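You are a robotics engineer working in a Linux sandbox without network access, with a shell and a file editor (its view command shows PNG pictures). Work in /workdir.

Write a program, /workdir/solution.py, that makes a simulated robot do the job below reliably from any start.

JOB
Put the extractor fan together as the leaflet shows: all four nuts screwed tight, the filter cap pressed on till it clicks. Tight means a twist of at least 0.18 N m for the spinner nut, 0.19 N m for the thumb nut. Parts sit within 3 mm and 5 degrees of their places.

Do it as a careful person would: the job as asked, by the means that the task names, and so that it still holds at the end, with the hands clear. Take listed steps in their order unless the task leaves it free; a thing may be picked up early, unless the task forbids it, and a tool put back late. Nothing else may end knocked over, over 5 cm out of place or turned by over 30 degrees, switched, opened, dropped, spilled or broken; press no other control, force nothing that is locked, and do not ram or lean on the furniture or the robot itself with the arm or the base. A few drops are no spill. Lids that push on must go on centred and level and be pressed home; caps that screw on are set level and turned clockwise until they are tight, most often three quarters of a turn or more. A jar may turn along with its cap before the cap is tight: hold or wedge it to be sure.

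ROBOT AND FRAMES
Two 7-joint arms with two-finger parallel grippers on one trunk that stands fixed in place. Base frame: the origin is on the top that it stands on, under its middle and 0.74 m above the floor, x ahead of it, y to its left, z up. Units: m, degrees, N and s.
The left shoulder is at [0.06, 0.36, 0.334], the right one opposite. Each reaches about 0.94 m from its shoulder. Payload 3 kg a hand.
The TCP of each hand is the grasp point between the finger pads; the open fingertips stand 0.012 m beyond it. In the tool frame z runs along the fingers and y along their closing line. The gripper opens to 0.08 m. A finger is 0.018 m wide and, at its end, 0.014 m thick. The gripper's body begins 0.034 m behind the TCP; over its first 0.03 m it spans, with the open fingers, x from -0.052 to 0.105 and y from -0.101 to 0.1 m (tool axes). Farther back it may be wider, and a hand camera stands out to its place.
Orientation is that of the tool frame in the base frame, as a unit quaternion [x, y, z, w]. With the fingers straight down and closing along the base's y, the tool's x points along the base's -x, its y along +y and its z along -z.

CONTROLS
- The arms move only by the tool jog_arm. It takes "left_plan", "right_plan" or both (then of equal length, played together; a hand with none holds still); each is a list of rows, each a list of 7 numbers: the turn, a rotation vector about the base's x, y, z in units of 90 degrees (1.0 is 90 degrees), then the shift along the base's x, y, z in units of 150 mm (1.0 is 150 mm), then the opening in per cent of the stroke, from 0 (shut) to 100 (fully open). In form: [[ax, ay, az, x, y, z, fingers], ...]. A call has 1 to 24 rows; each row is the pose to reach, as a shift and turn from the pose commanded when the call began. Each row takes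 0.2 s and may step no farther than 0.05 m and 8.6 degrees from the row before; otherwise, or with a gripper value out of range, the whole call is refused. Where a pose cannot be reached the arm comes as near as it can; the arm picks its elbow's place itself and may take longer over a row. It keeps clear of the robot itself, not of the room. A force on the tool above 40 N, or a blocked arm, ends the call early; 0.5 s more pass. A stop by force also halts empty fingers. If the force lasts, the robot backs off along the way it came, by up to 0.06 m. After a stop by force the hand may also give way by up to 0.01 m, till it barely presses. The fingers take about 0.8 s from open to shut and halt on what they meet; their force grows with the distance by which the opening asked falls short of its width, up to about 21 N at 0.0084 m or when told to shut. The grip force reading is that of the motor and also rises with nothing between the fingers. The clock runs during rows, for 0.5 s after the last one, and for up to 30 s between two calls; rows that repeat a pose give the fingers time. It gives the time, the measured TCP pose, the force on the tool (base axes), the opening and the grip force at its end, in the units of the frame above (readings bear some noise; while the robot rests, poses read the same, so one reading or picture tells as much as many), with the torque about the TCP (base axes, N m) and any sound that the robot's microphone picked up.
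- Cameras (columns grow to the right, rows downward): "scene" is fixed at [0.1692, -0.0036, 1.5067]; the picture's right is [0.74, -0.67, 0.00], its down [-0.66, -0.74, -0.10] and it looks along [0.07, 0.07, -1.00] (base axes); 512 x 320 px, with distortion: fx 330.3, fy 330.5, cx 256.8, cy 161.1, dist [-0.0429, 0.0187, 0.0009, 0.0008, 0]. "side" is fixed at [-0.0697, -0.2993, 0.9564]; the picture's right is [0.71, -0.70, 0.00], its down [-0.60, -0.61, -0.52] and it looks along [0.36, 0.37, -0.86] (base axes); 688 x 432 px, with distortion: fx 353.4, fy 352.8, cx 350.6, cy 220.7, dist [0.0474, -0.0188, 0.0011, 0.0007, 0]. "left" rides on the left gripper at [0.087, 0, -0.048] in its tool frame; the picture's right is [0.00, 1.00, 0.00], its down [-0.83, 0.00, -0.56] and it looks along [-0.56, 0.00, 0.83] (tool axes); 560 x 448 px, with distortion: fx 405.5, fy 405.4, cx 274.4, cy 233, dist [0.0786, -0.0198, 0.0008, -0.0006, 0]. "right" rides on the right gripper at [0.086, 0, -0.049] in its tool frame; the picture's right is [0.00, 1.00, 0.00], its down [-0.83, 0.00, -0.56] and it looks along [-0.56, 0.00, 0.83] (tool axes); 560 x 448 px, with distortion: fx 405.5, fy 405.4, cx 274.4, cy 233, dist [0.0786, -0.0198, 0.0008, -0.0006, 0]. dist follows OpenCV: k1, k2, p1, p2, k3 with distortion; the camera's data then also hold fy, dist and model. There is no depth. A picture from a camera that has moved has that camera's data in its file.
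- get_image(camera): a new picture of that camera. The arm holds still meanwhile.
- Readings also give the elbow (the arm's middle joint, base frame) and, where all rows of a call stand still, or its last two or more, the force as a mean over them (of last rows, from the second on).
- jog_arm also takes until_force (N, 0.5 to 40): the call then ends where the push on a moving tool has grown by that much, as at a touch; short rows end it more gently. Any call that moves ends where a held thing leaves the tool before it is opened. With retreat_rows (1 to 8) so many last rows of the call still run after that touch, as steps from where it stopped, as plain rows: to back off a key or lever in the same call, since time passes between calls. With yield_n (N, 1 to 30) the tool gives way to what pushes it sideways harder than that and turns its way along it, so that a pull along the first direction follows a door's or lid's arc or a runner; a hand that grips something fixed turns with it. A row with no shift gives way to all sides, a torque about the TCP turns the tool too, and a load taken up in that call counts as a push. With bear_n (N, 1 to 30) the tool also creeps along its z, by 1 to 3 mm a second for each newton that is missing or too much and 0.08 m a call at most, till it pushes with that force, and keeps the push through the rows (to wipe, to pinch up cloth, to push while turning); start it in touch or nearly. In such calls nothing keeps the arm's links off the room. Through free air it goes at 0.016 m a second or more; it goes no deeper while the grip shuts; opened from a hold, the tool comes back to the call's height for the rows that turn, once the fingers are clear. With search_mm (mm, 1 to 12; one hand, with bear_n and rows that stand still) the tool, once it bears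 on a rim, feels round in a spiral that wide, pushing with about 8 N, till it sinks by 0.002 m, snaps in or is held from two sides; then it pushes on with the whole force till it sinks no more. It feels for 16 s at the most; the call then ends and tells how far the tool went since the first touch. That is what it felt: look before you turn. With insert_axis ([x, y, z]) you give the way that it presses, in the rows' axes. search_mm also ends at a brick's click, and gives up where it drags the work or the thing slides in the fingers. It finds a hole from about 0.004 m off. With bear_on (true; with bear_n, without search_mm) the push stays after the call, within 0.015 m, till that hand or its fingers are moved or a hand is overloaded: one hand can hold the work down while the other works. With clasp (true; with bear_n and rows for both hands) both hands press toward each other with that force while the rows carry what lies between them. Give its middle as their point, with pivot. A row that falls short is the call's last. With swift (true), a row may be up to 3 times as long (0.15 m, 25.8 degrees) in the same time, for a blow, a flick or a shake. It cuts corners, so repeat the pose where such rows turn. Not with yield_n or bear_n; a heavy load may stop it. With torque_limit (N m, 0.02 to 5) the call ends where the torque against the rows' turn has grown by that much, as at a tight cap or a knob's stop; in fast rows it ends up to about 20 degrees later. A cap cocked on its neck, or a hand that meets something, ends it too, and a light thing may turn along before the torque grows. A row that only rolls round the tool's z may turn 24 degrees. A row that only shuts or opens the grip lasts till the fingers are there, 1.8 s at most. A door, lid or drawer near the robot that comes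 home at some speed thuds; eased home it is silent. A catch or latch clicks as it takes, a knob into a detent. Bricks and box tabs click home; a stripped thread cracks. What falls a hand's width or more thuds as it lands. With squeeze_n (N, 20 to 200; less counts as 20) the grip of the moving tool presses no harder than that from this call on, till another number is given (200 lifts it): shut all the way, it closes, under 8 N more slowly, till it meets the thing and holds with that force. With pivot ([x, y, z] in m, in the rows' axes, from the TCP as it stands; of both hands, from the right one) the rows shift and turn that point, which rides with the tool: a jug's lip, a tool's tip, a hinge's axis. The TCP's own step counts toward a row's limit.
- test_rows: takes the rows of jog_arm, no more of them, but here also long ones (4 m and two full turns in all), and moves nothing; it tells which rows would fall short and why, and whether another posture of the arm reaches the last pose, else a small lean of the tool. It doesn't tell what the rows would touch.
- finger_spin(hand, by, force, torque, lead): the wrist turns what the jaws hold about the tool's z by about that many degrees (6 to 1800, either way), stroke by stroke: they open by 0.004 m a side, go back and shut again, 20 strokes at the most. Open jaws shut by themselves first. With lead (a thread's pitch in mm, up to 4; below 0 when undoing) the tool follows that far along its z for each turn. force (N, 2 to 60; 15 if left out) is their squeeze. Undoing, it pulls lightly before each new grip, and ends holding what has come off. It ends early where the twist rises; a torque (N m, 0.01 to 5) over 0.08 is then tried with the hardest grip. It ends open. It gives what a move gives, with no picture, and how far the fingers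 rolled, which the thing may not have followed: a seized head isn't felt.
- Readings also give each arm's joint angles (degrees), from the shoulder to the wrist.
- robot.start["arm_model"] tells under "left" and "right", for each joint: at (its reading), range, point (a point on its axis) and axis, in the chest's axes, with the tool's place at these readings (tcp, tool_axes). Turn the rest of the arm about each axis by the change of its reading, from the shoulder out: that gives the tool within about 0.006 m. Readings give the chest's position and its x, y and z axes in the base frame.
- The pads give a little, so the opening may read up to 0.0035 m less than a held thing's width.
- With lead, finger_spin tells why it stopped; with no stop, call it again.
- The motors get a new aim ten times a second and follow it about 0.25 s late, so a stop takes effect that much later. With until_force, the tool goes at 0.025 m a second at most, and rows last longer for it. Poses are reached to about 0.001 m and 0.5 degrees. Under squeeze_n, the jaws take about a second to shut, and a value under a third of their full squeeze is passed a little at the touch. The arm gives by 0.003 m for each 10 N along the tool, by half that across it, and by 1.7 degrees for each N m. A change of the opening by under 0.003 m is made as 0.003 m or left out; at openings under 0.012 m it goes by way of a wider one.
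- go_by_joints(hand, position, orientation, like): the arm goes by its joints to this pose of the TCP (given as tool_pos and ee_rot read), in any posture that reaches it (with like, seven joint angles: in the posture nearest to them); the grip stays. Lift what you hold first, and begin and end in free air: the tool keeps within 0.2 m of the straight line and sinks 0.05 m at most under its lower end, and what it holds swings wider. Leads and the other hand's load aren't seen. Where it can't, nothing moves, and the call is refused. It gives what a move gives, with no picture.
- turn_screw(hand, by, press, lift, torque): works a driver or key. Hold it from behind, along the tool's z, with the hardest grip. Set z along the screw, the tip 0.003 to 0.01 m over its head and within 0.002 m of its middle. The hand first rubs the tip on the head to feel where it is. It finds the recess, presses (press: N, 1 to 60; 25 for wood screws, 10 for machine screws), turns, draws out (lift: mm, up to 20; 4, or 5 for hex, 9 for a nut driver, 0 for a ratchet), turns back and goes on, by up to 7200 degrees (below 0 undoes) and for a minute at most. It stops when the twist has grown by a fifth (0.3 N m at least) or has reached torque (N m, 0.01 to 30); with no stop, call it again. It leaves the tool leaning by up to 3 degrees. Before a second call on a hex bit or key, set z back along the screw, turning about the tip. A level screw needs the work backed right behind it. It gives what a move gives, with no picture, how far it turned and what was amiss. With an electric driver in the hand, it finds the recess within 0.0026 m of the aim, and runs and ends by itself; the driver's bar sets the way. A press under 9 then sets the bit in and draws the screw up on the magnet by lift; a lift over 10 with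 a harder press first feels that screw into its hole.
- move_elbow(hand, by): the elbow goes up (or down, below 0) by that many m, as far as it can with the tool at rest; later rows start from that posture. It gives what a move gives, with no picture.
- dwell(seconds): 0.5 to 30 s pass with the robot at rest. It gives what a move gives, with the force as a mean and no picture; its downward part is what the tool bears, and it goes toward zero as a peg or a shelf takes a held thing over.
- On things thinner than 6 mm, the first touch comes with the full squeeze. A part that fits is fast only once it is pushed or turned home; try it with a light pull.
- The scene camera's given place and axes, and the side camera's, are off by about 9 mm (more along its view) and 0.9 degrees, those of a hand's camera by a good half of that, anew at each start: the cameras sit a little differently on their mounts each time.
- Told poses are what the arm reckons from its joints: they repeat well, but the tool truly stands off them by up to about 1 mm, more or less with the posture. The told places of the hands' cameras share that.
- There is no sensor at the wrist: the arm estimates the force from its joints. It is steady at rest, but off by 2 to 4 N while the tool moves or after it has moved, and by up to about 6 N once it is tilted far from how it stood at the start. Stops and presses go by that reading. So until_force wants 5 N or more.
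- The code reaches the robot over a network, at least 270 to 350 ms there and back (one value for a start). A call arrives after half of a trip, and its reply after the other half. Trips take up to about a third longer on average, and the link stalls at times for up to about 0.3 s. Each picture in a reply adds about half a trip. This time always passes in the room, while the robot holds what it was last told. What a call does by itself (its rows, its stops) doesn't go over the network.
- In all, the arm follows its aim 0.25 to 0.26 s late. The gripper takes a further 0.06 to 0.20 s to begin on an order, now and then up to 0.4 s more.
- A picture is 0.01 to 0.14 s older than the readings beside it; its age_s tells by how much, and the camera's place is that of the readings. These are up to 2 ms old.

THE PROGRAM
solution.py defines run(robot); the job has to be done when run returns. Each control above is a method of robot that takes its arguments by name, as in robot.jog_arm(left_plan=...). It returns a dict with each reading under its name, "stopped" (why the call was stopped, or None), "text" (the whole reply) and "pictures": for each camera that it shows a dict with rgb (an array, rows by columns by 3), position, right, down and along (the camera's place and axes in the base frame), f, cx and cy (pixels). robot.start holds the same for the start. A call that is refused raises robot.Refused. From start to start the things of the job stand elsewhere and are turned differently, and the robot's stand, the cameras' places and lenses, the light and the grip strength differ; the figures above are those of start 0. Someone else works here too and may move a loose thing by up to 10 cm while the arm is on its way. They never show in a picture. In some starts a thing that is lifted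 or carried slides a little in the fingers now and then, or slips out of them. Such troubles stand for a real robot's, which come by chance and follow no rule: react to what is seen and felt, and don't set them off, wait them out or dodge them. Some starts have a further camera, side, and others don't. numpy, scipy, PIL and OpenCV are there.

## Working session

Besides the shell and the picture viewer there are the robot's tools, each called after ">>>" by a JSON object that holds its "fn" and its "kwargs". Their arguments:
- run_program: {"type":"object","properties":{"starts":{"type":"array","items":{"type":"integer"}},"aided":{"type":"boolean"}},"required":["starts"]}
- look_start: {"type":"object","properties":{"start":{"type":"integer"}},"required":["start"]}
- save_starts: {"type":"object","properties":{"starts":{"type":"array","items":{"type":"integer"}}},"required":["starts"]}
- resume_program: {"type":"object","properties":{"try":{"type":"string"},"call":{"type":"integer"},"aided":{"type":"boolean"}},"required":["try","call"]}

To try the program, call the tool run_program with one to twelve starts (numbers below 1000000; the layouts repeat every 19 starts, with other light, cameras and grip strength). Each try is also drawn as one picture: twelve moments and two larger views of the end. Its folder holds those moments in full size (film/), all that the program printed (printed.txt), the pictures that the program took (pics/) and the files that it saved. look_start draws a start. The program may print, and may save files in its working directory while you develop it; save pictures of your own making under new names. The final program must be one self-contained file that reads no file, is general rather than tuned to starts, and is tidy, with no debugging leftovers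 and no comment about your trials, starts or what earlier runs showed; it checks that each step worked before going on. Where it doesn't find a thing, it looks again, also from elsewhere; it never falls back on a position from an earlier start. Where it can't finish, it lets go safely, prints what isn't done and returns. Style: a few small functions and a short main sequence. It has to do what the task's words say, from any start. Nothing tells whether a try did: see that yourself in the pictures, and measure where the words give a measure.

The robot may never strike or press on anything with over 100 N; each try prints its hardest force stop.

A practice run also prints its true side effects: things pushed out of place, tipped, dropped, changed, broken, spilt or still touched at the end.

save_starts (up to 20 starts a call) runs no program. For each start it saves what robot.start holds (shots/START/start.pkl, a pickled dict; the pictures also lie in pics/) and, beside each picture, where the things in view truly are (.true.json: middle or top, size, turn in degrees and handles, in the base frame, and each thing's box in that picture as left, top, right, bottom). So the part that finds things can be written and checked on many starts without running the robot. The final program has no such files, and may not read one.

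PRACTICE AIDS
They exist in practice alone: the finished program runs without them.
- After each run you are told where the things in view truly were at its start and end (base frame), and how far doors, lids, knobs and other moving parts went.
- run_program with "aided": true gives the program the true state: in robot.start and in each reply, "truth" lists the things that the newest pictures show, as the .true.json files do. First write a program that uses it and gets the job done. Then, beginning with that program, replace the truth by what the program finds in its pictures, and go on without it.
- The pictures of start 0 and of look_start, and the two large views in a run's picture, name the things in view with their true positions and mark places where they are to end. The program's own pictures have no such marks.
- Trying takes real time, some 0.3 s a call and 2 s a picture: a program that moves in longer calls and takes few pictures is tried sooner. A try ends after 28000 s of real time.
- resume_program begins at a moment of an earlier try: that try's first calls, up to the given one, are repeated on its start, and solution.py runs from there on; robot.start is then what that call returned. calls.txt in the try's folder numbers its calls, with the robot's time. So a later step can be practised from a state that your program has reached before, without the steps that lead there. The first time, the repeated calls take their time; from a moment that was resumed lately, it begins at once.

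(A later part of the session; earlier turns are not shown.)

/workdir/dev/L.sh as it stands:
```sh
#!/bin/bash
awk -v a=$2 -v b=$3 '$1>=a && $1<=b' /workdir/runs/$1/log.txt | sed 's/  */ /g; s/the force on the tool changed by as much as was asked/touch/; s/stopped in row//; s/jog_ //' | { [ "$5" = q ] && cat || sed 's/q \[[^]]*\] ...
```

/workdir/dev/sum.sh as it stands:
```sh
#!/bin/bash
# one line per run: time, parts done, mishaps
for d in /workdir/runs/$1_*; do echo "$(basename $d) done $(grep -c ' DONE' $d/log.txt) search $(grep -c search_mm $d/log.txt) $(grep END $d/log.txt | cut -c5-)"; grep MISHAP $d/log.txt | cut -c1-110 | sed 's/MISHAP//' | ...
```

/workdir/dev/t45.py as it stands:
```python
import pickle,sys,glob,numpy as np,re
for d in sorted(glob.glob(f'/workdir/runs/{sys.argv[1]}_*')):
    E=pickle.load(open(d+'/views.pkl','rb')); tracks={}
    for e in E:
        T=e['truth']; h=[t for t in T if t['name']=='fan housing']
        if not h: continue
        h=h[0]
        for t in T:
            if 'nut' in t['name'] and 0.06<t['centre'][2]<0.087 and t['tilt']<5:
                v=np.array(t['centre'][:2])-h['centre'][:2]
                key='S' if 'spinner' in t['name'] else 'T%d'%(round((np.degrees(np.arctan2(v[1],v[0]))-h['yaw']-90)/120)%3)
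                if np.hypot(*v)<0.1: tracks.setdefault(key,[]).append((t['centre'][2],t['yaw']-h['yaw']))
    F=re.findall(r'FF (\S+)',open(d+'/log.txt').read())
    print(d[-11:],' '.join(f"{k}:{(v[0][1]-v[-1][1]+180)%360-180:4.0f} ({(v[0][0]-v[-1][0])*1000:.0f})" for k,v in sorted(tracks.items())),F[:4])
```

>>> {"fn": "run_program", "kwargs": {"starts": [94,95,97,98,99,100,101,102,103,104,105,106], "aided": true}}

```text
start 94: the program ran to its end; ended at 1653 s after 522 calls; force stops 0; side effects: none; picture: runs/035_start94/film.png
truly, at the start (base frame, m): fan housing middle [0.261, 0.331, 0.042], turned 20.0 degrees; impeller middle [0.224, 0.0, 0.013], turned 173.0 degrees; rubber sleeve middle [0.222, 0.147, 0.01], turned 53.0 degrees; rubber sleeve middle [0.558, 0.523, 0.01], turned 61.0 degrees; rubber sleeve middle [0.428, 0.624, 0.01], turned 169.0 degrees; fan grille middle [0.206, 0.627, 0.015], turned 52.0 degrees; grease filter middle [0.281, -0.206, 0.009], turned 110.0 degrees; spinner nut middle [0.428, -0.174, 0.01], turned -120.0 degrees; thumb nut middle [0.273, 0.118, 0.008], turned -9.0 degrees; thumb nut middle [0.132, 0.135, 0.008], turned -171.0 degrees; thumb nut middle [0.338, -0.01, 0.008], turned 63.0 degrees; filter cap middle [0.451, 0.445, 0.009], turned -86.0 degrees; leaflet middle [0.625, -0.445, 0.133], turned -90.0 degrees; pot brush middle [0.335, -0.355, 0.041], turned -180.0 degrees; leaflet middle [0.57, 0.139, 0.133], turned -96.0 degrees
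truly, at the end (base frame, m): fan housing middle [0.306, 0.012, 0.042], turned -68.0 degrees; impeller middle [0.305, 0.012, 0.049], turned -177.0 degrees; rubber sleeve middle [0.294, -0.076, 0.056], turned 22.0 degrees; rubber sleeve middle [0.237, 0.066, 0.056], turned 9.0 degrees; rubber sleeve middle [0.388, 0.044, 0.056], turned 150.0 degrees; fan grille middle [0.315, 0.015, 0.081], turned -69.0 degrees; grease filter middle [0.307, 0.011, 0.079], turned 140.0 degrees; spinner nut middle [0.306, 0.012, 0.072], turned 176.0 degrees; thumb nut middle [0.294, -0.075, 0.079], turned -54.0 degrees; thumb nut middle [0.238, 0.066, 0.079], turned -82.0 degrees; thumb nut middle [0.388, 0.044, 0.079], turned 144.0 degrees; filter cap middle [0.306, 0.011, 0.098], turned -156.0 degrees; leaflet middle [0.625, -0.445, 0.133], turned -90.0 degrees
Mishap: the thumb nut slipped out of the fingers
The fan is put together.

start 95: the program ran to its end; ended at 1595 s after 476 calls; force stops 2, the hardest at 40 N; side effects: none; picture: runs/035_start95/film.png
truly, at the start (base frame, m): fan housing middle [0.276, 0.308, 0.042], turned -93.0 degrees; impeller middle [0.172, 0.104, 0.013], turned -100.0 degrees; rubber sleeve middle [0.422, 0.13, 0.01], turned -8.0 degrees; rubber sleeve middle [0.463, 0.149, 0.01], turned -143.0 degrees; rubber sleeve middle [0.422, 0.716, 0.01], turned -76.0 degrees; fan grille middle [0.184, 0.523, 0.015], turned 4.0 degrees; grease filter middle [0.131, -0.15, 0.009], turned 94.0 degrees; spinner nut middle [0.467, 0.342, 0.01], turned -79.0 degrees; thumb nut middle [0.433, 0.25, 0.008], turned -68.0 degrees; thumb nut middle [0.391, -0.239, 0.008], turned 111.0 degrees; thumb nut middle [0.437, 0.0, 0.008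], turned -39.0 degrees; filter cap middle [0.362, 0.525, 0.009], turned 105.0 degrees; leaflet middle [0.62, 0.237, 0.133], turned -88.0 degrees; leaflet middle [0.624, -0.445, 0.133], turned -90.0 degrees
truly, at the end (base frame, m): fan housing middle [0.366, -0.016, 0.042], turned -160.0 degrees; impeller middle [0.364, -0.017, 0.049], turned -138.0 degrees; rubber sleeve middle [0.397, -0.098, 0.056], turned -11.0 degrees; rubber sleeve middle [0.279, 0.0, 0.056], turned 70.0 degrees; rubber sleeve middle [0.423, 0.051, 0.056], turned -109.0 degrees; fan grille middle [0.37, -0.025, 0.081], turned -160.0 degrees; grease filter middle [0.367, -0.017, 0.079], turned 137.0 degrees; spinner nut middle [0.366, -0.016, 0.072], turned 159.0 degrees; thumb nut middle [0.423, 0.051, 0.079], turned -129.0 degrees; thumb nut middle [0.28, 0.0, 0.079], turned 114.0 degrees; thumb nut middle [0.396, -0.099, 0.079], turned -136.0 degrees; filter cap middle [0.367, -0.016, 0.097], turned 25.0 degrees; leaflet middle [0.624, -0.445, 0.133], turned -90.0 degrees
The fan is put together.

start 97: the program ran to its end; ended at 1892 s after 495 calls; force stops 0; side effects: none; picture: runs/035_start97/film.png
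truly, at the start (base frame, m): fan housing middle [0.27, 0.273, 0.042], turned -179.0 degrees; impeller middle [0.135, 0.026, 0.013], turned 179.0 degrees; rubber sleeve middle [0.356, 0.579, 0.01], turned 139.0 degrees; rubber sleeve middle [0.497, 0.381, 0.01], turned -120.0 degrees; rubber sleeve middle [0.449, 0.368, 0.01], turned 90.0 degrees; fan grille middle [0.121, 0.539, 0.015], turned -60.0 degrees; grease filter middle [0.292, -0.198, 0.009], turned 145.0 degrees; spinner nut middle [0.429, 0.192, 0.01], turned 179.0 degrees; thumb nut middle [0.322, 0.133, 0.008], turned 111.0 degrees; thumb nut middle [0.538, -0.179, 0.008], turned -3.0 degrees; thumb nut middle [0.407, 0.142, 0.008], turned -174.0 degrees; filter cap middle [0.319, 0.432, 0.009], turned -7.0 degrees; leaflet middle [0.627, 0.24, 0.133], turned -89.0 degrees
truly, at the end (base frame, m): fan housing middle [0.358, -0.008, 0.042], turned 112.0 degrees; impeller middle [0.357, -0.009, 0.049], turned -131.0 degrees; rubber sleeve middle [0.37, 0.08, 0.056], turned 52.0 degrees; rubber sleeve middle [0.276, -0.04, 0.056], turned 106.0 degrees; rubber sleeve middle [0.427, -0.062, 0.056], turned 22.0 degrees; fan grille middle [0.35, -0.011, 0.081], turned 112.0 degrees; grease filter middle [0.358, -0.008, 0.079], turned -165.0 degrees; spinner nut middle [0.358, -0.008, 0.072], turned 122.0 degrees; thumb nut middle [0.427, -0.062, 0.079], turned 54.0 degrees; thumb nut middle [0.37, 0.079, 0.079], turned -33.0 degrees; thumb nut middle [0.276, -0.04, 0.079], turned 160.0 degrees; filter cap middle [0.358, -0.008, 0.098], turned -87.0 degrees; leaflet middle [0.624, -0.445, 0.133], turned -90.0 degrees
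Mishap: the impeller is not where it was
The fan is put together.

start 98: the program ran to its end; ended at 1517 s after 451 calls; force stops 0; side effects: none; picture: runs/035_start98/film.png
truly, at the start (base frame, m): fan housing middle [0.267, 0.223, 0.042], turned -7.0 degrees; impeller middle [0.172, -0.131, 0.013], turned 67.0 degrees; rubber sleeve middle [0.446, 0.345, 0.01], turned 144.0 degrees; rubber sleeve middle [0.441, 0.149, 0.01], turned 81.0 degrees; rubber sleeve middle [0.426, 0.408, 0.01], turned 92.0 degrees; fan grille middle [0.271, 0.485, 0.015], turned 41.0 degrees; grease filter middle [0.491, -0.239, 0.009], turned 90.0 degrees; spinner nut middle [0.444, 0.206, 0.01], turned 126.0 degrees; thumb nut middle [0.15, 0.043, 0.008], turned 61.0 degrees; thumb nut middle [0.353, -0.169, 0.008], turned -96.0 degrees; thumb nut middle [0.303, 0.029, 0.008], turned 180.0 degrees; filter cap middle [0.501, 0.469, 0.009], turned 89.0 degrees; leaflet middle [0.614, 0.069, 0.133], turned -94.0 degrees; leaflet middle [0.624, -0.545, 0.133], turned -90.0 degrees
truly, at the end (base frame, m): fan housing middle [0.342, 0.011, 0.042], turned -64.0 degrees; impeller middle [0.343, 0.013, 0.049], turned 88.0 degrees; rubber sleeve middle [0.27, 0.062, 0.056], turned 93.0 degrees; rubber sleeve middle [0.336, -0.077, 0.056], turned 100.0 degrees; rubber sleeve middle [0.422, 0.05, 0.056], turned 42.0 degrees; fan grille middle [0.351, 0.015, 0.081], turned -65.0 degrees; grease filter middle [0.343, 0.012, 0.079], turned 100.0 degrees; thumb nut middle [0.27, 0.061, 0.079], turned 67.0 degrees; thumb nut middle [0.336, -0.076, 0.079], turned -106.0 degrees; thumb nut middle [0.422, 0.049, 0.079], turned 101.0 degrees; filter cap middle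 [0.343, 0.011, 0.098], turned 18.0 degrees
Mishap: the thumb nut is not where it was
The fan is put together.

start 99: the program ran to its end; ended at 1438 s after 445 calls; force stops 0; side effects: none; picture: runs/035_start99/film.png
truly, at the start (base frame, m): fan housing middle [0.305, 0.242, 0.042], turned -165.0 degrees; impeller middle [0.19, 0.01, 0.013], turned 170.0 degrees; rubber sleeve middle [0.402, 0.497, 0.01], turned 110.0 degrees; rubber sleeve middle [0.257, 0.442, 0.01], turned -88.0 degrees; rubber sleeve middle [0.433, 0.394, 0.01], turned 95.0 degrees; fan grille middle [0.238, 0.662, 0.015], turned -24.0 degrees; grease filter middle [0.18, -0.195, 0.009], turned 138.0 degrees; spinner nut middle [0.382, -0.196, 0.01], turned 89.0 degrees; thumb nut middle [0.307, -0.06, 0.008], turned -88.0 degrees; thumb nut middle [0.373, -0.015, 0.008], turned 42.0 degrees; thumb nut middle [0.314, -0.113, 0.008], turned 106.0 degrees; filter cap middle [0.52, 0.614, 0.009], turned -139.0 degrees; leaflet middle [0.6, 0.122, 0.133], turned -85.0 degrees
truly, at the end (base frame, m): fan housing middle [0.383, 0.051, 0.042], turned -171.0 degrees; impeller middle [0.381, 0.051, 0.049], turned 174.0 degrees; rubber sleeve middle [0.301, 0.082, 0.056], turned 59.0 degrees; rubber sleeve middle [0.397, -0.036, 0.056], turned -162.0 degrees; rubber sleeve middle [0.451, 0.107, 0.056], turned 106.0 degrees; fan grille middle [0.385, 0.042, 0.081], turned -171.0 degrees; grease filter middle [0.383, 0.052, 0.079], turned -173.0 degrees; spinner nut middle [0.383, 0.051, 0.072], turned 105.0 degrees; thumb nut middle [0.451, 0.106, 0.079], turned -123.0 degrees; thumb nut middle [0.3, 0.082, 0.079], turned 31.0 degrees; thumb nut middle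 [0.397, -0.036, 0.079], turned 85.0 degrees; filter cap middle [0.383, 0.051, 0.097], turned 151.0 degrees; leaflet middle [0.624, -0.445, 0.133], turned -90.0 degrees
The fan is put together.

start 100: the program ran to its end; ended at 1613 s after 482 calls; force stops 1, the hardest at 40 N; side effects: none; picture: runs/035_start100/film.png
truly, at the start (base frame, m): fan housing middle [0.312, 0.417, 0.042], turned -87.0 degrees; impeller middle [0.173, 0.185, 0.013], turned 93.0 degrees; rubber sleeve middle [0.284, 0.174, 0.01], turned -16.0 degrees; rubber sleeve middle [0.525, 0.677, 0.01], turned -117.0 degrees; rubber sleeve middle [0.444, 0.358, 0.01], turned 45.0 degrees; fan grille middle [0.307, 0.656, 0.015], turned 151.0 degrees; grease filter middle [0.179, -0.042, 0.009], turned 72.0 degrees; spinner nut middle [0.496, -0.075, 0.01], turned 82.0 degrees; thumb nut middle [0.36, 0.09, 0.008], turned 12.0 degrees; thumb nut middle [0.463, -0.017, 0.008], turned 63.0 degrees; thumb nut middle [0.429, -0.142, 0.008], turned 54.0 degrees; filter cap middle [0.522, 0.588, 0.009], turned -115.0 degrees; leaflet middle [0.598, 0.282, 0.133], turned -88.0 degrees
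truly, at the end (base frame, m): fan housing middle [0.346, 0.023, 0.042], turned -174.0 degrees; impeller middle [0.346, 0.025, 0.049], turned 116.0 degrees; rubber sleeve middle [0.356, -0.065, 0.056], turned -43.0 degrees; rubber sleeve middle [0.417, 0.074, 0.056], turned 165.0 degrees; rubber sleeve middle [0.266, 0.058, 0.056], turned -27.0 degrees; fan grille middle [0.338, 0.027, 0.081], turned 66.0 degrees; grease filter middle [0.346, 0.022, 0.079], turned -28.0 degrees; spinner nut middle [0.346, 0.023, 0.072], turned -8.0 degrees; thumb nut middle [0.417, 0.075, 0.079], turned -17.0 degrees; thumb nut middle [0.266, 0.058, 0.079], turned 23.0 degrees; thumb nut middle [0.356, -0.065, 0.079], turned -17.0 degrees; filter cap middle [0.346, 0.022, 0.098], turned -175.0 degrees; amber soap bottle middle [0.36, -0.45, 0.052], turned -94.0 degrees; leaflet middle [0.624, -0.345, 0.133], turned -90.0 degrees
Mishap: the sleeve is not where it was
The fan is put together.

start 101: the program ran to its end; ended at 1602 s after 499 calls; force stops 0; side effects: none; picture: runs/035_start101/film.png
truly, at the start (base frame, m): fan housing middle [0.299, 0.337, 0.042], turned 177.0 degrees; impeller middle [0.162, 0.114, 0.013], turned 94.0 degrees; rubber sleeve middle [0.44, 0.232, 0.01], turned -136.0 degrees; rubber sleeve middle [0.415, 0.149, 0.01], turned -68.0 degrees; rubber sleeve middle [0.468, 0.323, 0.01], turned 113.0 degrees; fan grille middle [0.32, 0.566, 0.015], turned 92.0 degrees; grease filter middle [0.351, -0.241, 0.009], turned -115.0 degrees; spinner nut middle [0.456, -0.051, 0.01], turned -63.0 degrees; thumb nut middle [0.373, 0.067, 0.008], turned -94.0 degrees; thumb nut middle [0.211, -0.026, 0.008], turned 167.0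 degrees; thumb nut middle [0.292, 0.123, 0.008], turned 102.0 degrees; filter cap middle [0.587, 0.556, 0.009], turned -110.0 degrees; leaflet middle [0.611, 0.159, 0.133], turned -93.0 degrees
truly, at the end (base frame, m): fan housing middle [0.357, -0.043, 0.042], turned 108.0 degrees; impeller middle [0.358, -0.042, 0.049], turned 8.0 degrees; rubber sleeve middle [0.273, -0.069, 0.056], turned 131.0 degrees; rubber sleeve middle [0.421, -0.101, 0.056], turned -127.0 degrees; rubber sleeve middle [0.375, 0.044, 0.056], turned 41.0 degrees; fan grille middle [0.358, -0.034, 0.081], turned -12.0 degrees; grease filter middle [0.356, -0.042, 0.079], turned -71.0 degrees; spinner nut middle [0.357, -0.043, 0.072], turned -174.0 degrees; thumb nut middle [0.273, -0.069, 0.079], turned -148.0 degrees; thumb nut middle [0.422, -0.102, 0.079], turned 62.0 degrees; thumb nut middle [0.375, 0.043, 0.079], turned 74.0 degrees; filter cap middle [0.357, -0.043, 0.098], turned 180.0 degrees
Mishap: the impeller is not where it was
Mishap: the sleeve slipped out of the fingers
The fan is put together.

start 102: the program ran to its end; ended at 1607 s after 465 calls; force stops 0; side effects: none; picture: runs/035_start102/film.png
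truly, at the start (base frame, m): fan housing middle [0.203, 0.17, 0.042], turned -88.0 degrees; impeller middle [0.179, -0.091, 0.013], turned -41.0 degrees; rubber sleeve middle [0.43, 0.224, 0.01], turned 98.0 degrees; rubber sleeve middle [0.467, 0.283, 0.01], turned -150.0 degrees; rubber sleeve middle [0.428, 0.4, 0.01], turned -90.0 degrees; fan grille middle [0.243, 0.465, 0.015], turned -159.0 degrees; grease filter middle [0.272, -0.319, 0.009], turned -174.0 degrees; spinner nut middle [0.421, 0.169, 0.01], turned -141.0 degrees; thumb nut middle [0.362, -0.181, 0.008], turned 112.0 degrees; thumb nut middle [0.458, -0.173, 0.008], turned 128.0 degrees; thumb nut middle [0.484, -0.31, 0.008], turned -160.0 degrees; filter cap middle [0.526, 0.444, 0.009], turned -94.0 degrees; leaflet middle [0.605, 0.031, 0.133], turned -94.0 degrees; leaflet middle [0.623, -0.545, 0.133], turned -90.0 degrees; pot brush middle [0.335, -0.455, 0.041], turned 180.0 degrees; pump spring middle [0.25, -0.42, 0.013], turned 180.0 degrees
truly, at the end (base frame, m): fan housing middle [0.33, 0.017, 0.042], turned -134.0 degrees; impeller middle [0.331, 0.016, 0.049], turned -38.0 degrees; rubber sleeve middle [0.393, -0.045, 0.056], turned 52.0 degrees; rubber sleeve middle [0.245, -0.007, 0.056], turned 151.0 degrees; rubber sleeve middle [0.351, 0.102, 0.056], turned -147.0 degrees; fan grille middle [0.321, 0.014, 0.081], turned 105.0 degrees; grease filter middle [0.33, 0.018, 0.079], turned -143.0 degrees; spinner nut middle [0.33, 0.017, 0.072], turned -147.0 degrees; thumb nut middle [0.393, -0.045, 0.079], turned 92.0 degrees; thumb nut middle [0.245, -0.007, 0.079], turned -28.0 degrees; thumb nut middle [0.352, 0.102, 0.079], turned -93.0 degrees; filter cap middle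 [0.33, 0.017, 0.097], turned -154.0 degrees
Mishap: the grille is not where it was
The fan is put together.

start 103: the program ran to its end; ended at 2418 s after 733 calls; force stops 1, the hardest at 40 N; side effects: none; picture: runs/035_start103/film.png
truly, at the start (base frame, m): fan housing middle [0.361, 0.308, 0.042], turned -94.0 degrees; impeller middle [0.147, 0.095, 0.013], turned -174.0 degrees; rubber sleeve middle [0.461, 0.621, 0.01], turned -90.0 degrees; rubber sleeve middle [0.505, 0.644, 0.01], turned 45.0 degrees; rubber sleeve middle [0.421, 0.451, 0.01], turned -17.0 degrees; fan grille middle [0.11, 0.639, 0.015], turned 151.0 degrees; grease filter middle [0.188, -0.116, 0.009], turned 99.0 degrees; spinner nut middle [0.181, 0.28, 0.01], turned 48.0 degrees; thumb nut middle [0.342, 0.02, 0.008], turned 91.0 degrees; thumb nut middle [0.345, 0.144, 0.008], turned -113.0 degrees; thumb nut middle [0.467, 0.045, 0.008], turned -109.0 degrees; filter cap middle [0.384, 0.637, 0.009], turned -97.0 degrees; leaflet middle [0.614, 0.246, 0.133], turned -90.0 degrees
truly, at the end (base frame, m): fan housing middle [0.402, -0.036, 0.042], turned -116.0 degrees; impeller middle [0.402, -0.035, 0.049], turned 97.0 degrees; rubber sleeve middle [0.329, -0.086, 0.056], turned 146.0 degrees; rubber sleeve middle [0.481, -0.075, 0.056], turned -61.0 degrees; fan grille middle [0.402, -0.026, 0.081], turned 4.0 degrees; grease filter middle [0.402, -0.036, 0.079], turned 79.0 degrees; spinner nut middle [0.402, -0.036, 0.072], turned -34.0 degrees; thumb nut middle [0.481, -0.075, 0.079], turned 30.0 degrees; thumb nut middle [0.396, 0.052, 0.079], turned -164.0 degrees; thumb nut middle [0.329, -0.085, 0.079], turned -110.0 degrees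; filter cap middle [0.402, -0.035, 0.097], turned 174.0 degrees; amber soap bottle middle [0.36, -0.45, 0.052], turned -94.0 degrees; leaflet middle [0.624, -0.345, 0.133], turned -90.0 degrees
Mishap: the thumb nut is not where it was
Mishap: the sleeve slipped out of the fingers
Mishap: the thumb nut is not seen in its place
Mishap: the thumb nut does not go on
Mishap: row 1 steps farther than a row can; nothing moved
Mishap: the thumb nut does not go on
The fan is put together.

start 104: the program ran to its end; ended at 1576 s after 462 calls; force stops 1, the hardest at 40 N; side effects: none; picture: runs/035_start104/film.png
truly, at the start (base frame, m): fan housing middle [0.288, 0.33, 0.042], turned 3.0 degrees; impeller middle [0.175, 0.108, 0.013], turned 10.0 degrees; rubber sleeve middle [0.396, 0.121, 0.01], turned 127.0 degrees; rubber sleeve middle [0.438, 0.285, 0.01], turned 77.0 degrees; rubber sleeve middle [0.437, 0.186, 0.01], turned -138.0 degrees; fan grille middle [0.303, 0.648, 0.015], turned -169.0 degrees; grease filter middle [0.327, -0.189, 0.009], turned 159.0 degrees; spinner nut middle [0.463, 0.112, 0.01], turned -59.0 degrees; thumb nut middle [0.434, -0.007, 0.008], turned 74.0 degrees; thumb nut middle [0.307, 0.123, 0.008], turned 13.0 degrees; thumb nut middle [0.305, 0.04, 0.008], turned 28.0 degrees; filter cap middle [0.472, 0.58, 0.009], turned -97.0 degrees; leaflet middle [0.614, 0.243, 0.133], turned -93.0 degrees
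truly, at the end (base frame, m): fan housing middle [0.414, -0.101, 0.042], turned -68.0 degrees; impeller middle [0.415, -0.102, 0.049], turned -20.0 degrees; rubber sleeve middle [0.402, -0.188, 0.056], turned 84.0 degrees; rubber sleeve middle [0.496, -0.068, 0.056], turned 13.0 degrees; rubber sleeve middle [0.345, -0.047, 0.056], turned -74.0 degrees; fan grille middle [0.407, -0.095, 0.081], turned 52.0 degrees; grease filter middle [0.415, -0.1, 0.079], turned 169.0 degrees; spinner nut middle [0.414, -0.101, 0.072], turned -5.0 degrees; thumb nut middle [0.402, -0.188, 0.079], turned 58.0 degrees; thumb nut middle [0.496, -0.068, 0.079], turned -15.0 degrees; thumb nut middle [0.345, -0.047, 0.079], turned -1.0 degrees; filter cap middle [0.414, -0.101, 0.098], turned -177.0 degrees; leaflet middle [0.624, -0.445, 0.133], turned -90.0 degrees
Mishap: the thumb nut is not where it was
The fan is put together.

start 105: the program ran to its end; ended at 1584 s after 462 calls; force stops 0; side effects: none; picture: runs/035_start105/film.png
truly, at the start (base frame, m): fan housing middle [0.261, 0.313, 0.042], turned -74.0 degrees; impeller middle [0.218, 0.041, 0.013], turned 79.0 degrees; rubber sleeve middle [0.389, 0.12, 0.01], turned 162.0 degrees; rubber sleeve middle [0.244, 0.15, 0.01], turned -68.0 degrees; rubber sleeve middle [0.408, 0.321, 0.01], turned -177.0 degrees; fan grille middle [0.5, 0.636, 0.015], turned -122.0 degrees; grease filter middle [0.098, -0.159, 0.009], turned -75.0 degrees; spinner nut middle [0.487, -0.004, 0.01], turned -21.0 degrees; thumb nut middle [0.451, 0.196, 0.008], turned 28.0 degrees; thumb nut middle [0.368, 0.021, 0.008], turned 158.0 degrees; thumb nut middle [0.275, -0.253, 0.008], turned 175.0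 degrees; filter cap middle [0.466, 0.336, 0.009], turned -82.0 degrees; leaflet middle [0.619, 0.182, 0.133], turned -89.0 degrees
truly, at the end (base frame, m): fan housing middle [0.415, -0.123, 0.042], turned -175.0 degrees; impeller middle [0.416, -0.122, 0.049], turned 70.0 degrees; rubber sleeve middle [0.423, -0.211, 0.056], turned 132.0 degrees; rubber sleeve middle [0.335, -0.087, 0.056], turned -90.0 degrees; rubber sleeve middle [0.487, -0.072, 0.056], turned 83.0 degrees; fan grille middle [0.416, -0.133, 0.081], turned -174.0 degrees; grease filter middle [0.415, -0.124, 0.079], turned -25.0 degrees; spinner nut middle [0.415, -0.123, 0.072], turned 40.0 degrees; thumb nut middle [0.487, -0.072, 0.079], turned -65.0 degrees; thumb nut middle [0.424, -0.211, 0.079], turned 126.0 degrees; thumb nut middle [0.335, -0.087, 0.079], turned 73.0 degrees; filter cap middle [0.416, -0.124, 0.098], turned -161.0 degrees; leaflet middle [0.624, -0.445, 0.133], turned -90.0 degrees
The fan is put together.

start 106: the program ran to its end; ended at 1561 s after 456 calls; force stops 0; side effects: none; picture: runs/035_start106/film.png
truly, at the start (base frame, m): fan housing middle [0.321, 0.29, 0.042], turned 98.0 degrees; impeller middle [0.245, 0.084, 0.013], turned 176.0 degrees; rubber sleeve middle [0.361, 0.706, 0.01], turned 79.0 degrees; rubber sleeve middle [0.426, 0.584, 0.01], turned -19.0 degrees; rubber sleeve middle [0.394, 0.751, 0.01], turned -92.0 degrees; fan grille middle [0.265, 0.555, 0.015], turned 105.0 degrees; grease filter middle [0.344, -0.133, 0.009], turned -93.0 degrees; spinner nut middle [0.101, 0.079, 0.01], turned 27.0 degrees; thumb nut middle [0.498, -0.004, 0.008], turned -93.0 degrees; thumb nut middle [0.463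, 0.097, 0.008], turned 134.0 degrees; thumb nut middle [0.586, -0.003, 0.008], turned 31.0 degrees; filter cap middle [0.542, 0.689, 0.009], turned -127.0 degrees; leaflet middle [0.618, 0.351, 0.133], turned -88.0 degrees
truly, at the end (base frame, m): fan housing middle [0.38, -0.042, 0.042], turned 71.0 degrees; impeller middle [0.379, -0.042, 0.049], turned -170.0 degrees; rubber sleeve middle [0.297, -0.014, 0.056], turned -45.0 degrees; rubber sleeve middle [0.397, -0.128, 0.056], turned -97.0 degrees; rubber sleeve middle [0.446, 0.017, 0.056], turned 177.0 degrees; fan grille middle [0.387, -0.035, 0.081], turned -49.0 degrees; grease filter middle [0.379, -0.041, 0.079], turned -92.0 degrees; spinner nut middle [0.38, -0.042, 0.072], turned -120.0 degrees; thumb nut middle [0.297, -0.014, 0.079], turned -95.0 degrees; thumb nut middle [0.398, -0.128, 0.079], turned 119.0 degrees; thumb nut middle [0.446, 0.017, 0.079], turned -43.0 degrees; filter cap middle [0.38, -0.042, 0.098], turned 163.0 degrees; amber soap bottle middle [0.36, -0.45, 0.052], turned -94.0 degrees; leaflet middle [0.624, -0.345, 0.133], turned -90.0 degrees
Mishap: the thumb nut is not seen in its place
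The fan is put together.
```

```bash
cd /workdir; python3 dev/t45.py 035; bash dev/sum.sh 035 8 | grep -v "is not where it was\|slipped"; grep -h " FF " runs/035_*/log.txt | cut -c13-90 | awk '{$2="";$3="";print}' | sort | uniq -c; grep -n "passed its limit" runs/035_*/log.txt | sed 's/q \[[^]]*\]//' | cut -c1-170; grep -l crack runs/035_*/log.txt
```

```text
35_start100 S:  23 (6) T0:  33 (6) T1:  32 (6) T2:  32 (6) ['42.1', '41.2', '42.4', '41.8']
35_start101 S:  22 (6) T0:  31 (6) T1:  31 (6) T2:  32 (6) ['40.3', '40.3', '40.1', '40.1']
35_start102 S:  19 (6) T0:  28 (6) T1:  30 (6) T2:  29 (6) ['40.7', '41.1', '41.3', '40.6']
35_start103 S:  20 (6) T0:  27 (6) T1:  28 (6) T2:  28 (6) ['39.9', '39.8', '40.2', '39.9']
35_start104 S:  13 (6) T0:  20 (6) T1:  20 (6) T2:  18 (6) ['21.2', '20.8', '21.4', '21.7']
35_start105 S:  21 (6) T0:  23 (6) T1:  23 (6) T2:  22 (6) ['29.7', '30.4', '29.8', '29.7']
35_start106 S:  19 (6) T0:  32 (6) T1:  23 (6) T2:  28 (6) ['41.0', '41.1', '41.3', '41.2']
035_start94 S:  25 (6) T0:  21 (6) T1:  25 (6) T2:  20 (6) ['26.1', '26.0', '25.8', '25.7']
035_start95 S:  24 (6) T0:  28 (6) T1:  25 (6) T2:  29 (6) ['39.5', '38.9', '38.7', '38.9']
035_start97 S:  19 (6) T0:  20 (6) T1:  17 (6) T2:  20 (6) ['27.1', '26.8', '26.7', '27.1']
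035_start98 S:  16 (6) T0:  19 (6) T1:  29 (6) T2:  20 (6) ['19.6', '19.9', '20.0', '20.3']
035_start99 S:  17 (6) T0:  31 (6) T1:  27 (6) T2:  33 (6) ['39.2', '38.9', '39.2', '38.4']
035_start100 done 11 search 2  1612.4 END real 2981 cpu 160
035_start101 done 11 search 1  1602.3 END real 3049 cpu 216
035_start102 done 11 search 7  1606.4 END real 3097 cpu 245
035_start103 done 11 search 6  2417.7 END real 4071 cpu 492
 383 1134.7  the thumb nut is not seen in its place
 448 1361.8  the thumb nut does not go on
035_start104 done 11 search 6  1575.6 END real 2895 cpu 181
035_start105 done 11 search 1  1584.1 END real 2939 cpu 132
035_start106 done 11 search 1  1560.4 END real 2867 cpu 177
 273  744.7  the thumb nut is not seen in its place
035_start94 done 11 search 6  1653.2 END real 3008 cpu 136
035_start95 done 11 search 4  1594.5 END real 3074 cpu 165
035_start97 done 11 search 4  1892.0 END real 3458 cpu 199
035_start98 done 11 search 3  1516.8 END real 2903 cpu 168
035_start99 done 11 search 7  1438.1 END real 2844 cpu 120
     19 FF   None
      1 FF   stopped in row 11 (left hand): the torque grew by the amount aske
      1 FF   stopped in row 15 (left hand): the torque grew by the amount asked
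      2 FF   stopped in row 16 (left hand): the torque grew by the amount aske
      1 FF   stopped in row 19 (right hand): the torque grew by the amount ask
      1 FF   stopped in row 3 (left hand): the torque grew by the amount aske
      3 FF   stopped in row 3 (left hand): the torque grew by the amount asked
      2 FF   stopped in row 3 (right hand): the torque grew by the amount ask
      2 FF   stopped in row 4 (left hand): the torque grew by the amount asked
      2 FF   stopped in row 4 (right hand): the torque grew by the amount ask
      1 FF   stopped in row 5 (left hand): the torque grew by the amount aske
      1 FF   stopped in row 5 (right hand): the torque grew by the amount ask
      1 FF   stopped in row 6 (left hand): the torque grew by the amount aske
      2 FF   stopped in row 6 (left hand): the torque grew by the amount asked
      1 FF   stopped in row 6 (left hand): the torque grew by the amount asked;
      2 FF   stopped in row 6 (right hand): the torque grew by the amount ask
      1 FF   stopped in row 7 (left hand): the torque grew by the amount aske
      2 FF   stopped in row 7 (left hand): the torque grew by the amount asked
      2 FF   stopped in row 8 (left hand): the torque grew by the amount aske
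      1 FF   stopped in row 8 (right hand): the torque grew by the amount aske
runs/035_start100/log.txt:229: 241  677.0    l jog_  [0.4466 0.4201 0.0202] w 0.0145 F [0.1, -0.6, -0.4]  ['stopped in row 1 (left hand): the force on the tool passed its
runs/035_start103/log.txt:476: 507 1581.7    l go_b  [ 0.3565 -0.0431  0.1137] w 0.0429 F [-0.2, -0.2, 2.9]  ['stopped (left hand): the force on the tool passed its limit
runs/035_start104/log.txt:218: 231  679.4    r jog_  [0.4373 0.1854 0.021 ] w 0.0155 F [-0.9, -2.8, 2.4]  ['stopped in row 1 (right hand): the force on the tool passed it
runs/035_start95/log.txt:169: 176  513.9    l jog_  [0.4638 0.1484 0.0202] w 0.0145 F [-0.2, 2.0, 5.1]  ['stopped in row 1 (left hand): the force on the tool passed its l
runs/035_start95/log.txt:202: 206  557.3    l jog_  [0.4237 0.7144 0.0245] w 0.0163 F [2.1, -0.7, 1.9]  ['stopped in row 1 (left hand): the force on the tool passed its l
```

```bash
cd /workdir && grep finger_spin runs/035_start104/calls.txt | tr '\n' ';'; grep " fing " runs/035_start104/log.txt | sed 's/q \[[^]]*\]//' | cut -c1-12,80-220 | head -6; cat > solution.py <<'EOF'
import numpy as np
def run(robot):
    s=robot.start
    side=min(('left','right'),key=lambda a:s[a+'_tool_pos'][2])
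    def jog(rows,**o): return robot.jog_arm(**{side+'_plan':rows},**o)
    def yaw():
        T=robot.get_image(camera=side).get('truth',[]); p=np.array(s[side+'_tool_pos'])
        n=[t for t in T if 'nut' in t['name'] and np.linalg.norm(np.array(t['centre'][:2])-p[:2])<0.015]
        h=[t for t in T if t['name']=='fan housing']
        return (n[0]['yaw']-h[0]['yaw'],h[0]['centre'][:2]) if n and h else None
    def turn(total,step,g,**o):
        return jog([[0,0,np.sign(total)*a/90,0,0,0,g] for a in np.arange(step,abs(total)+.1,step)],**o)
    def stroke(total,step,**o):
        jog([[0,0,0,0,0,0,50]]); turn(total,12,50); jog([[0,0,0,0,0,0,0]]); r=turn(-total,step,0,**o)
        print('stroke',total,step,o,yaw(),r[side+'_finger_force'],r[side+'_moment'][2],r['stopped'] or '',[l for l in r['text'].split('\n') if 'heard' in l])
    print(side,yaw())
    stroke(60,3); stroke(60,3); stroke(120,6); stroke(120,24); stroke(120,24); stroke(120,24)
    jog([[0,0,0,0,0,0,50]]); turn(120,12,50)
    for k in range(2):
        r=robot.finger_spin(hand=side,by=200,torque=0.4,force=60,lead=1)
        print('spin',yaw(),r['stopped'],[l for l in r['text'].split('\n') if 'heard' in l or 'rolled' in l or 'strokes' in l])
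    try: stroke(120,60,swift=True); stroke(120,60,swift=True)
    except robot.Refused as e: print(e)
EOF
bash dev/L.sh 035_start103 362 386 170; bash dev/L.sh 035_start103 425 452 170
```

```text
177 488.5 s finger_spin;186 571.6 s finger_spin;195 606.6 s finger_spin;308 910.5 s finger_spin;317 993.4 s finger_spin;326 1027.9 s finger_spin;358 1157.7 s finger_spin;367 1246.8 s finger_spin;397 1367.6 s finger_spin;406 1457.5 s finger_spin; 177  488.5    0.0782] w 0.0418 F [0.8, -0.3, -0.9]  ['fingers rolled: 951.0', 'strokes: 7']
 186  571.6 7  0.0775] w 0.042 F [0.2, -1.2, -2.1]  ['fingers rolled: 1130.0', 'strokes: 7']
 195  606.6 7  0.081 ] w 0.0426 F [-0.1, 0.3, -0.6]  ['fingers rolled: 174.0', 'strokes: 3', 'stopped: the twist at the wrist rose to the torque asked fo
 308  910.5 5  0.0869] w 0.0393 F [0.1, 0.2, 0.6]  ['fingers rolled: 1110.0', 'strokes: 7']
 317  993.4 5  0.088 ] w 0.0399 F [1.1, 0.4, 2.1]  ['fingers rolled: 1110.0', 'strokes: 7']
 326 1027.9 2  0.0906] w 0.0389 F [0.1, 0.3, 1.3]  ['fingers rolled: 32.0', 'strokes: 2', 'stopped: the twist at the wrist rose to the torque asked for']
 362 1099.3 l {'torque_limit': 0.5} [ 0.4863 -0.0876 0.09 ] w 0.0245 F [-0.9, -0.4, 0.6]  [' 7 (left hand): the torque grew by the amount asked']
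 362 1099.3 FF 39.8 0.21  7 (left hand): the torque grew by the amount asked; the commanded pose is now the measured one
 363 1100.8 . l [ 0.4863 -0.0876 0.0899] w 0.0425 F [-1.3, -0.2, 0.1]  
 364 1102.1 . l [ 0.4861 -0.0873 0.1596] w 0.0425 F [-1.8, -1.9, 0.9]  
 365 1102.1 LOC housing [ 0.4051 -0.0558 -0.375 ] sup 0.66 n 1358 err [2.1 0.2] dz 0.5 tilt 0 yaw -0.5
 365 1102.1 INSPECT thumb nut 0.3 0.5 err [ 2. -0.1] dz -0.0 tilt 0
 365 1102.1 DONE 4 left
 366 1102.1 PLAN thumb nut ('left', array([ 0.367, -50.561, 0.016, -9.439, 0. ]))
 367 1102.1 PLAN thumb nut ('left', array([ 0.367, -50.561, 0.016, -9.439, 0. ]))
 368 1109.4 . l [0.2931 0.0763 0.1162] w 0.0425 F [-0.3, -0.9, 0.8]  
 369 1109.4 LOC thumb nut [0.2933 0.0771 0. ] sup 0.64 n 177 err [1.3 0.1] dz 0.0 tilt 0
 370 1111.4 . l [0.2937 0.0776 0.056 ] w 0.0425 F [-1.2, -0.6, -0.3]  
 371 1111.4 LOC thumb nut [ 0.294 0.077 -0. ] sup 0.56 n 241 err [ 2. -0.] dz -0.0 tilt 0
 372 1113.2 . l [0.2934 0.0763 0.0362] w 0.0425 F [-1.3, -1.1, -0.1]  
 373 1116.7 l {'until_force': 8} [0.2945 0.0771 0.0162] w 0.0425 F [-1.1, -1.5, 1.3]  
 374 1118.5 . l [0.2944 0.0773 0.016 ] w 0.025 F [-1.1, -1.3, 1.4]  
 375 1120.0 . l [0.2939 0.0771 0.0411] w 0.025 F [-1.4, -1.6, 0.0]  
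 376 1120.0 PLAN thumb nut ('left', array([ 0.546, -59.591, 0.087, -50.409, 0. ]))
 377 1124.8 . l [ 0.3358 -0.1105 0.1337] w 0.025 F [-0.1, -0.5, 0.0]  
 378 1124.8 HELD thumb nut err [ 0.8 -0.6] dz -0.7 tilt 1
 378 1124.8 LOC housing [ 0.4055 -0.0556 -0.3719] sup 0.55 n 1257 err [2.5 0.4] dz 0.5 tilt 0 yaw -0.3
 379 1128.8 . l [ 0.3375 -0.1107 0.1066] w 0.025 F [-2.1, -0.3, 1.0]  
 380 1131.9 l {'until_force': 8} [ 0.3357 -0.1111 0.0932] w 0.025 F [-2.1, -0.6, 2.2]  [' 11 (left hand): touch']
 381 1133.4 . l [ 0.3364 -0.1104 0.093 ] w 0.043 F [-2.2, -1.4, 1.1]  
 382 1134.7 . l [ 0.3363 -0.1101 0.1637] w 0.043 F [-1.0, -1.5, -0.7]  
 383 1134.7 LOC housing [ 0.4058 -0.0553 -0.3721] sup 0.59 n 1395 err [1.8 0.7] dz 0.5 tilt 0 yaw -0.3
 383 1134.7 INSPECT thumb nut None 0.17 err [2.1 0.7] dz 6.0 tilt 0
 383 1134.7 MISHAP the thumb nut is not seen in its place
 384 1143.3 . l [0.408 0.4481 0.4624] w 0.043 F [-2.1, -1.6, 0.5]  
 385 1144.6 . l [0.3753 0.4877 0.4803] w 0.043 F [-2.5, -1.4, 0.9]  
 386 1147.0 . l go_b [0.375 0.4877 0.4804] w 0.043 F [-2.3, -2.7, 0.8]  

 425 1272.0 . l [0.4366 0.0288 0.1348] w 0.08 F [0.6, -0.4, 0.3]  
 426 1274.3 . l [ 0.3356 -0.1107 0.1339] w 0.08 F [-0.7, -0.2, 2.0]  
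 427 1274.3 LOC housing [ 0.4055 -0.055 -0.3703] sup 0.63 n 1250 err [1.5 1. ] dz 0.5 tilt 0 yaw -0.2
 428 1274.3 LOC housing [ 0.4055 -0.055 -0.3708] sup 0.56 n 1364 err [1.5 1. ] dz 0.5 tilt 0 yaw -0.2
 428 1274.3 INSPECT thumb nut None 0.12 err [1.9 0.9] dz 6.0 tilt 0
 429 1274.3 PLAN thumb nut ('left', array([ 0.358, -37.172, 0.016, -42.828, 0. ]))
 430 1274.3 PLAN thumb nut ('left', array([ 0.358, -37.172, 0.016, -42.828, 0. ]))
 431 1284.4 . l [0.3449 0.145 0.1154] w 0.043 F [-1.5, -0.5, 0.5]  
 432 1284.4 LOC thumb nut [0.3461 0.1442 0. ] sup 0.67 n 176 err [1.1 0.2] dz 0.0 tilt 0
 433 1286.4 . l [0.3465 0.1432 0.0564] w 0.043 F [-0.2, -0.9, 0.5]  
 434 1286.4 LOC thumb nut [ 0.3458 0.1442 -0. ] sup 0.59 n 240 err [0.8 0.2] dz -0.0 tilt 0
 435 1288.1 . l [0.345 0.1443 0.0363] w 0.043 F [0.1, -0.6, 1.5]  
 436 1291.6 l {'until_force': 8} [0.3457 0.1445 0.0161] w 0.043 F [-1.3, -1.3, 0.3]  
 437 1293.0 . l [0.3459 0.1447 0.0153] w 0.0251 F [-0.7, -0.6, 0.9]  
 438 1294.5 . l [0.3462 0.1438 0.0416] w 0.0251 F [-1.6, -1.8, -1.0]  
 439 1294.5 PLAN thumb nut ('left', array([ 0.546, -59.498, 0.087, -50.502, 0. ]))
 440 1299.9 . l [ 0.3365 -0.1094 0.1338] w 0.0251 F [-2.0, -0.3, -1.1]  
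 441 1299.9 HELD thumb nut err [0.3 0.2] dz 0.5 tilt 1
 441 1299.9 LOC housing [ 0.4055 -0.0552 -0.3713] sup 0.61 n 1263 err [1.5 0.8] dz 0.5 tilt 0 yaw -0.3
 442 1303.8 . l [ 0.3371 -0.1101 0.107 ] w 0.0251 F [-1.7, 0.8, 4.0]  
 443 1305.7 l {'until_force': 8} [ 0.337 -0.11 0.107] w 0.0251 F [-1.2, -0.8, 1.9]  [' 5 (left hand): touch']
 444 1323.2 l {'bear_n': 7, 'search_mm': 4} [ 0.3356 -0.1107 0.107 ] w 0.0251 F [0.3, -0.8, 6.8]  ['the left tool went since the first touch: [-0.0015, -0.0005, -0.0001]'
 445 1325.2 l {'until_force': 8} [ 0.3351 -0.1101 0.1069] w 0.0251 F [-1.8, -0.4, 4.3]  [' 5 (left hand): touch']
 446 1342.4 l {'bear_n': 7, 'search_mm': 4} [ 0.334 -0.1112 0.1068] w 0.0251 F [1.7, -2.1, 6.3]  ['the left tool went since the first touch: [-0.0009, -0.0009, -0.0002]']
 447 1344.3 l {'until_force': 8} [ 0.3334 -0.1107 0.1066] w 0.0251 F [-1.7, 0.2, 3.0]  [' 5 (left hand): touch']
 448 1361.8 l {'bear_n': 7, 'search_mm': 4} [ 0.3323 -0.1113 0.1065] w 0.0251 F [1.9, -3.5, 6.0]  ['the left tool went since the first touch: [-0.0008, -0.0008, -0.0001]'
 448 1361.8 MISHAP the thumb nut does not go on
 449 1363.2 . l [ 0.3314 -0.111 0.1545] w 0.0251 F [-0.6, 0.4, -0.5]  
 450 1363.2 PLAN thumb nut ('left', array([ 0.378, -61.945, 0.016, 1.945, 0. ]))
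 451 1367.4 . l [0.2382 0.0268 0.0412] w 0.0251 F [-1.0, -1.8, 0.8]  
 452 1371.5 l {'until_force': 8} [0.2374 0.0267 0.0142] w 0.0251 F [0.5, -0.9, -0.1]  
```

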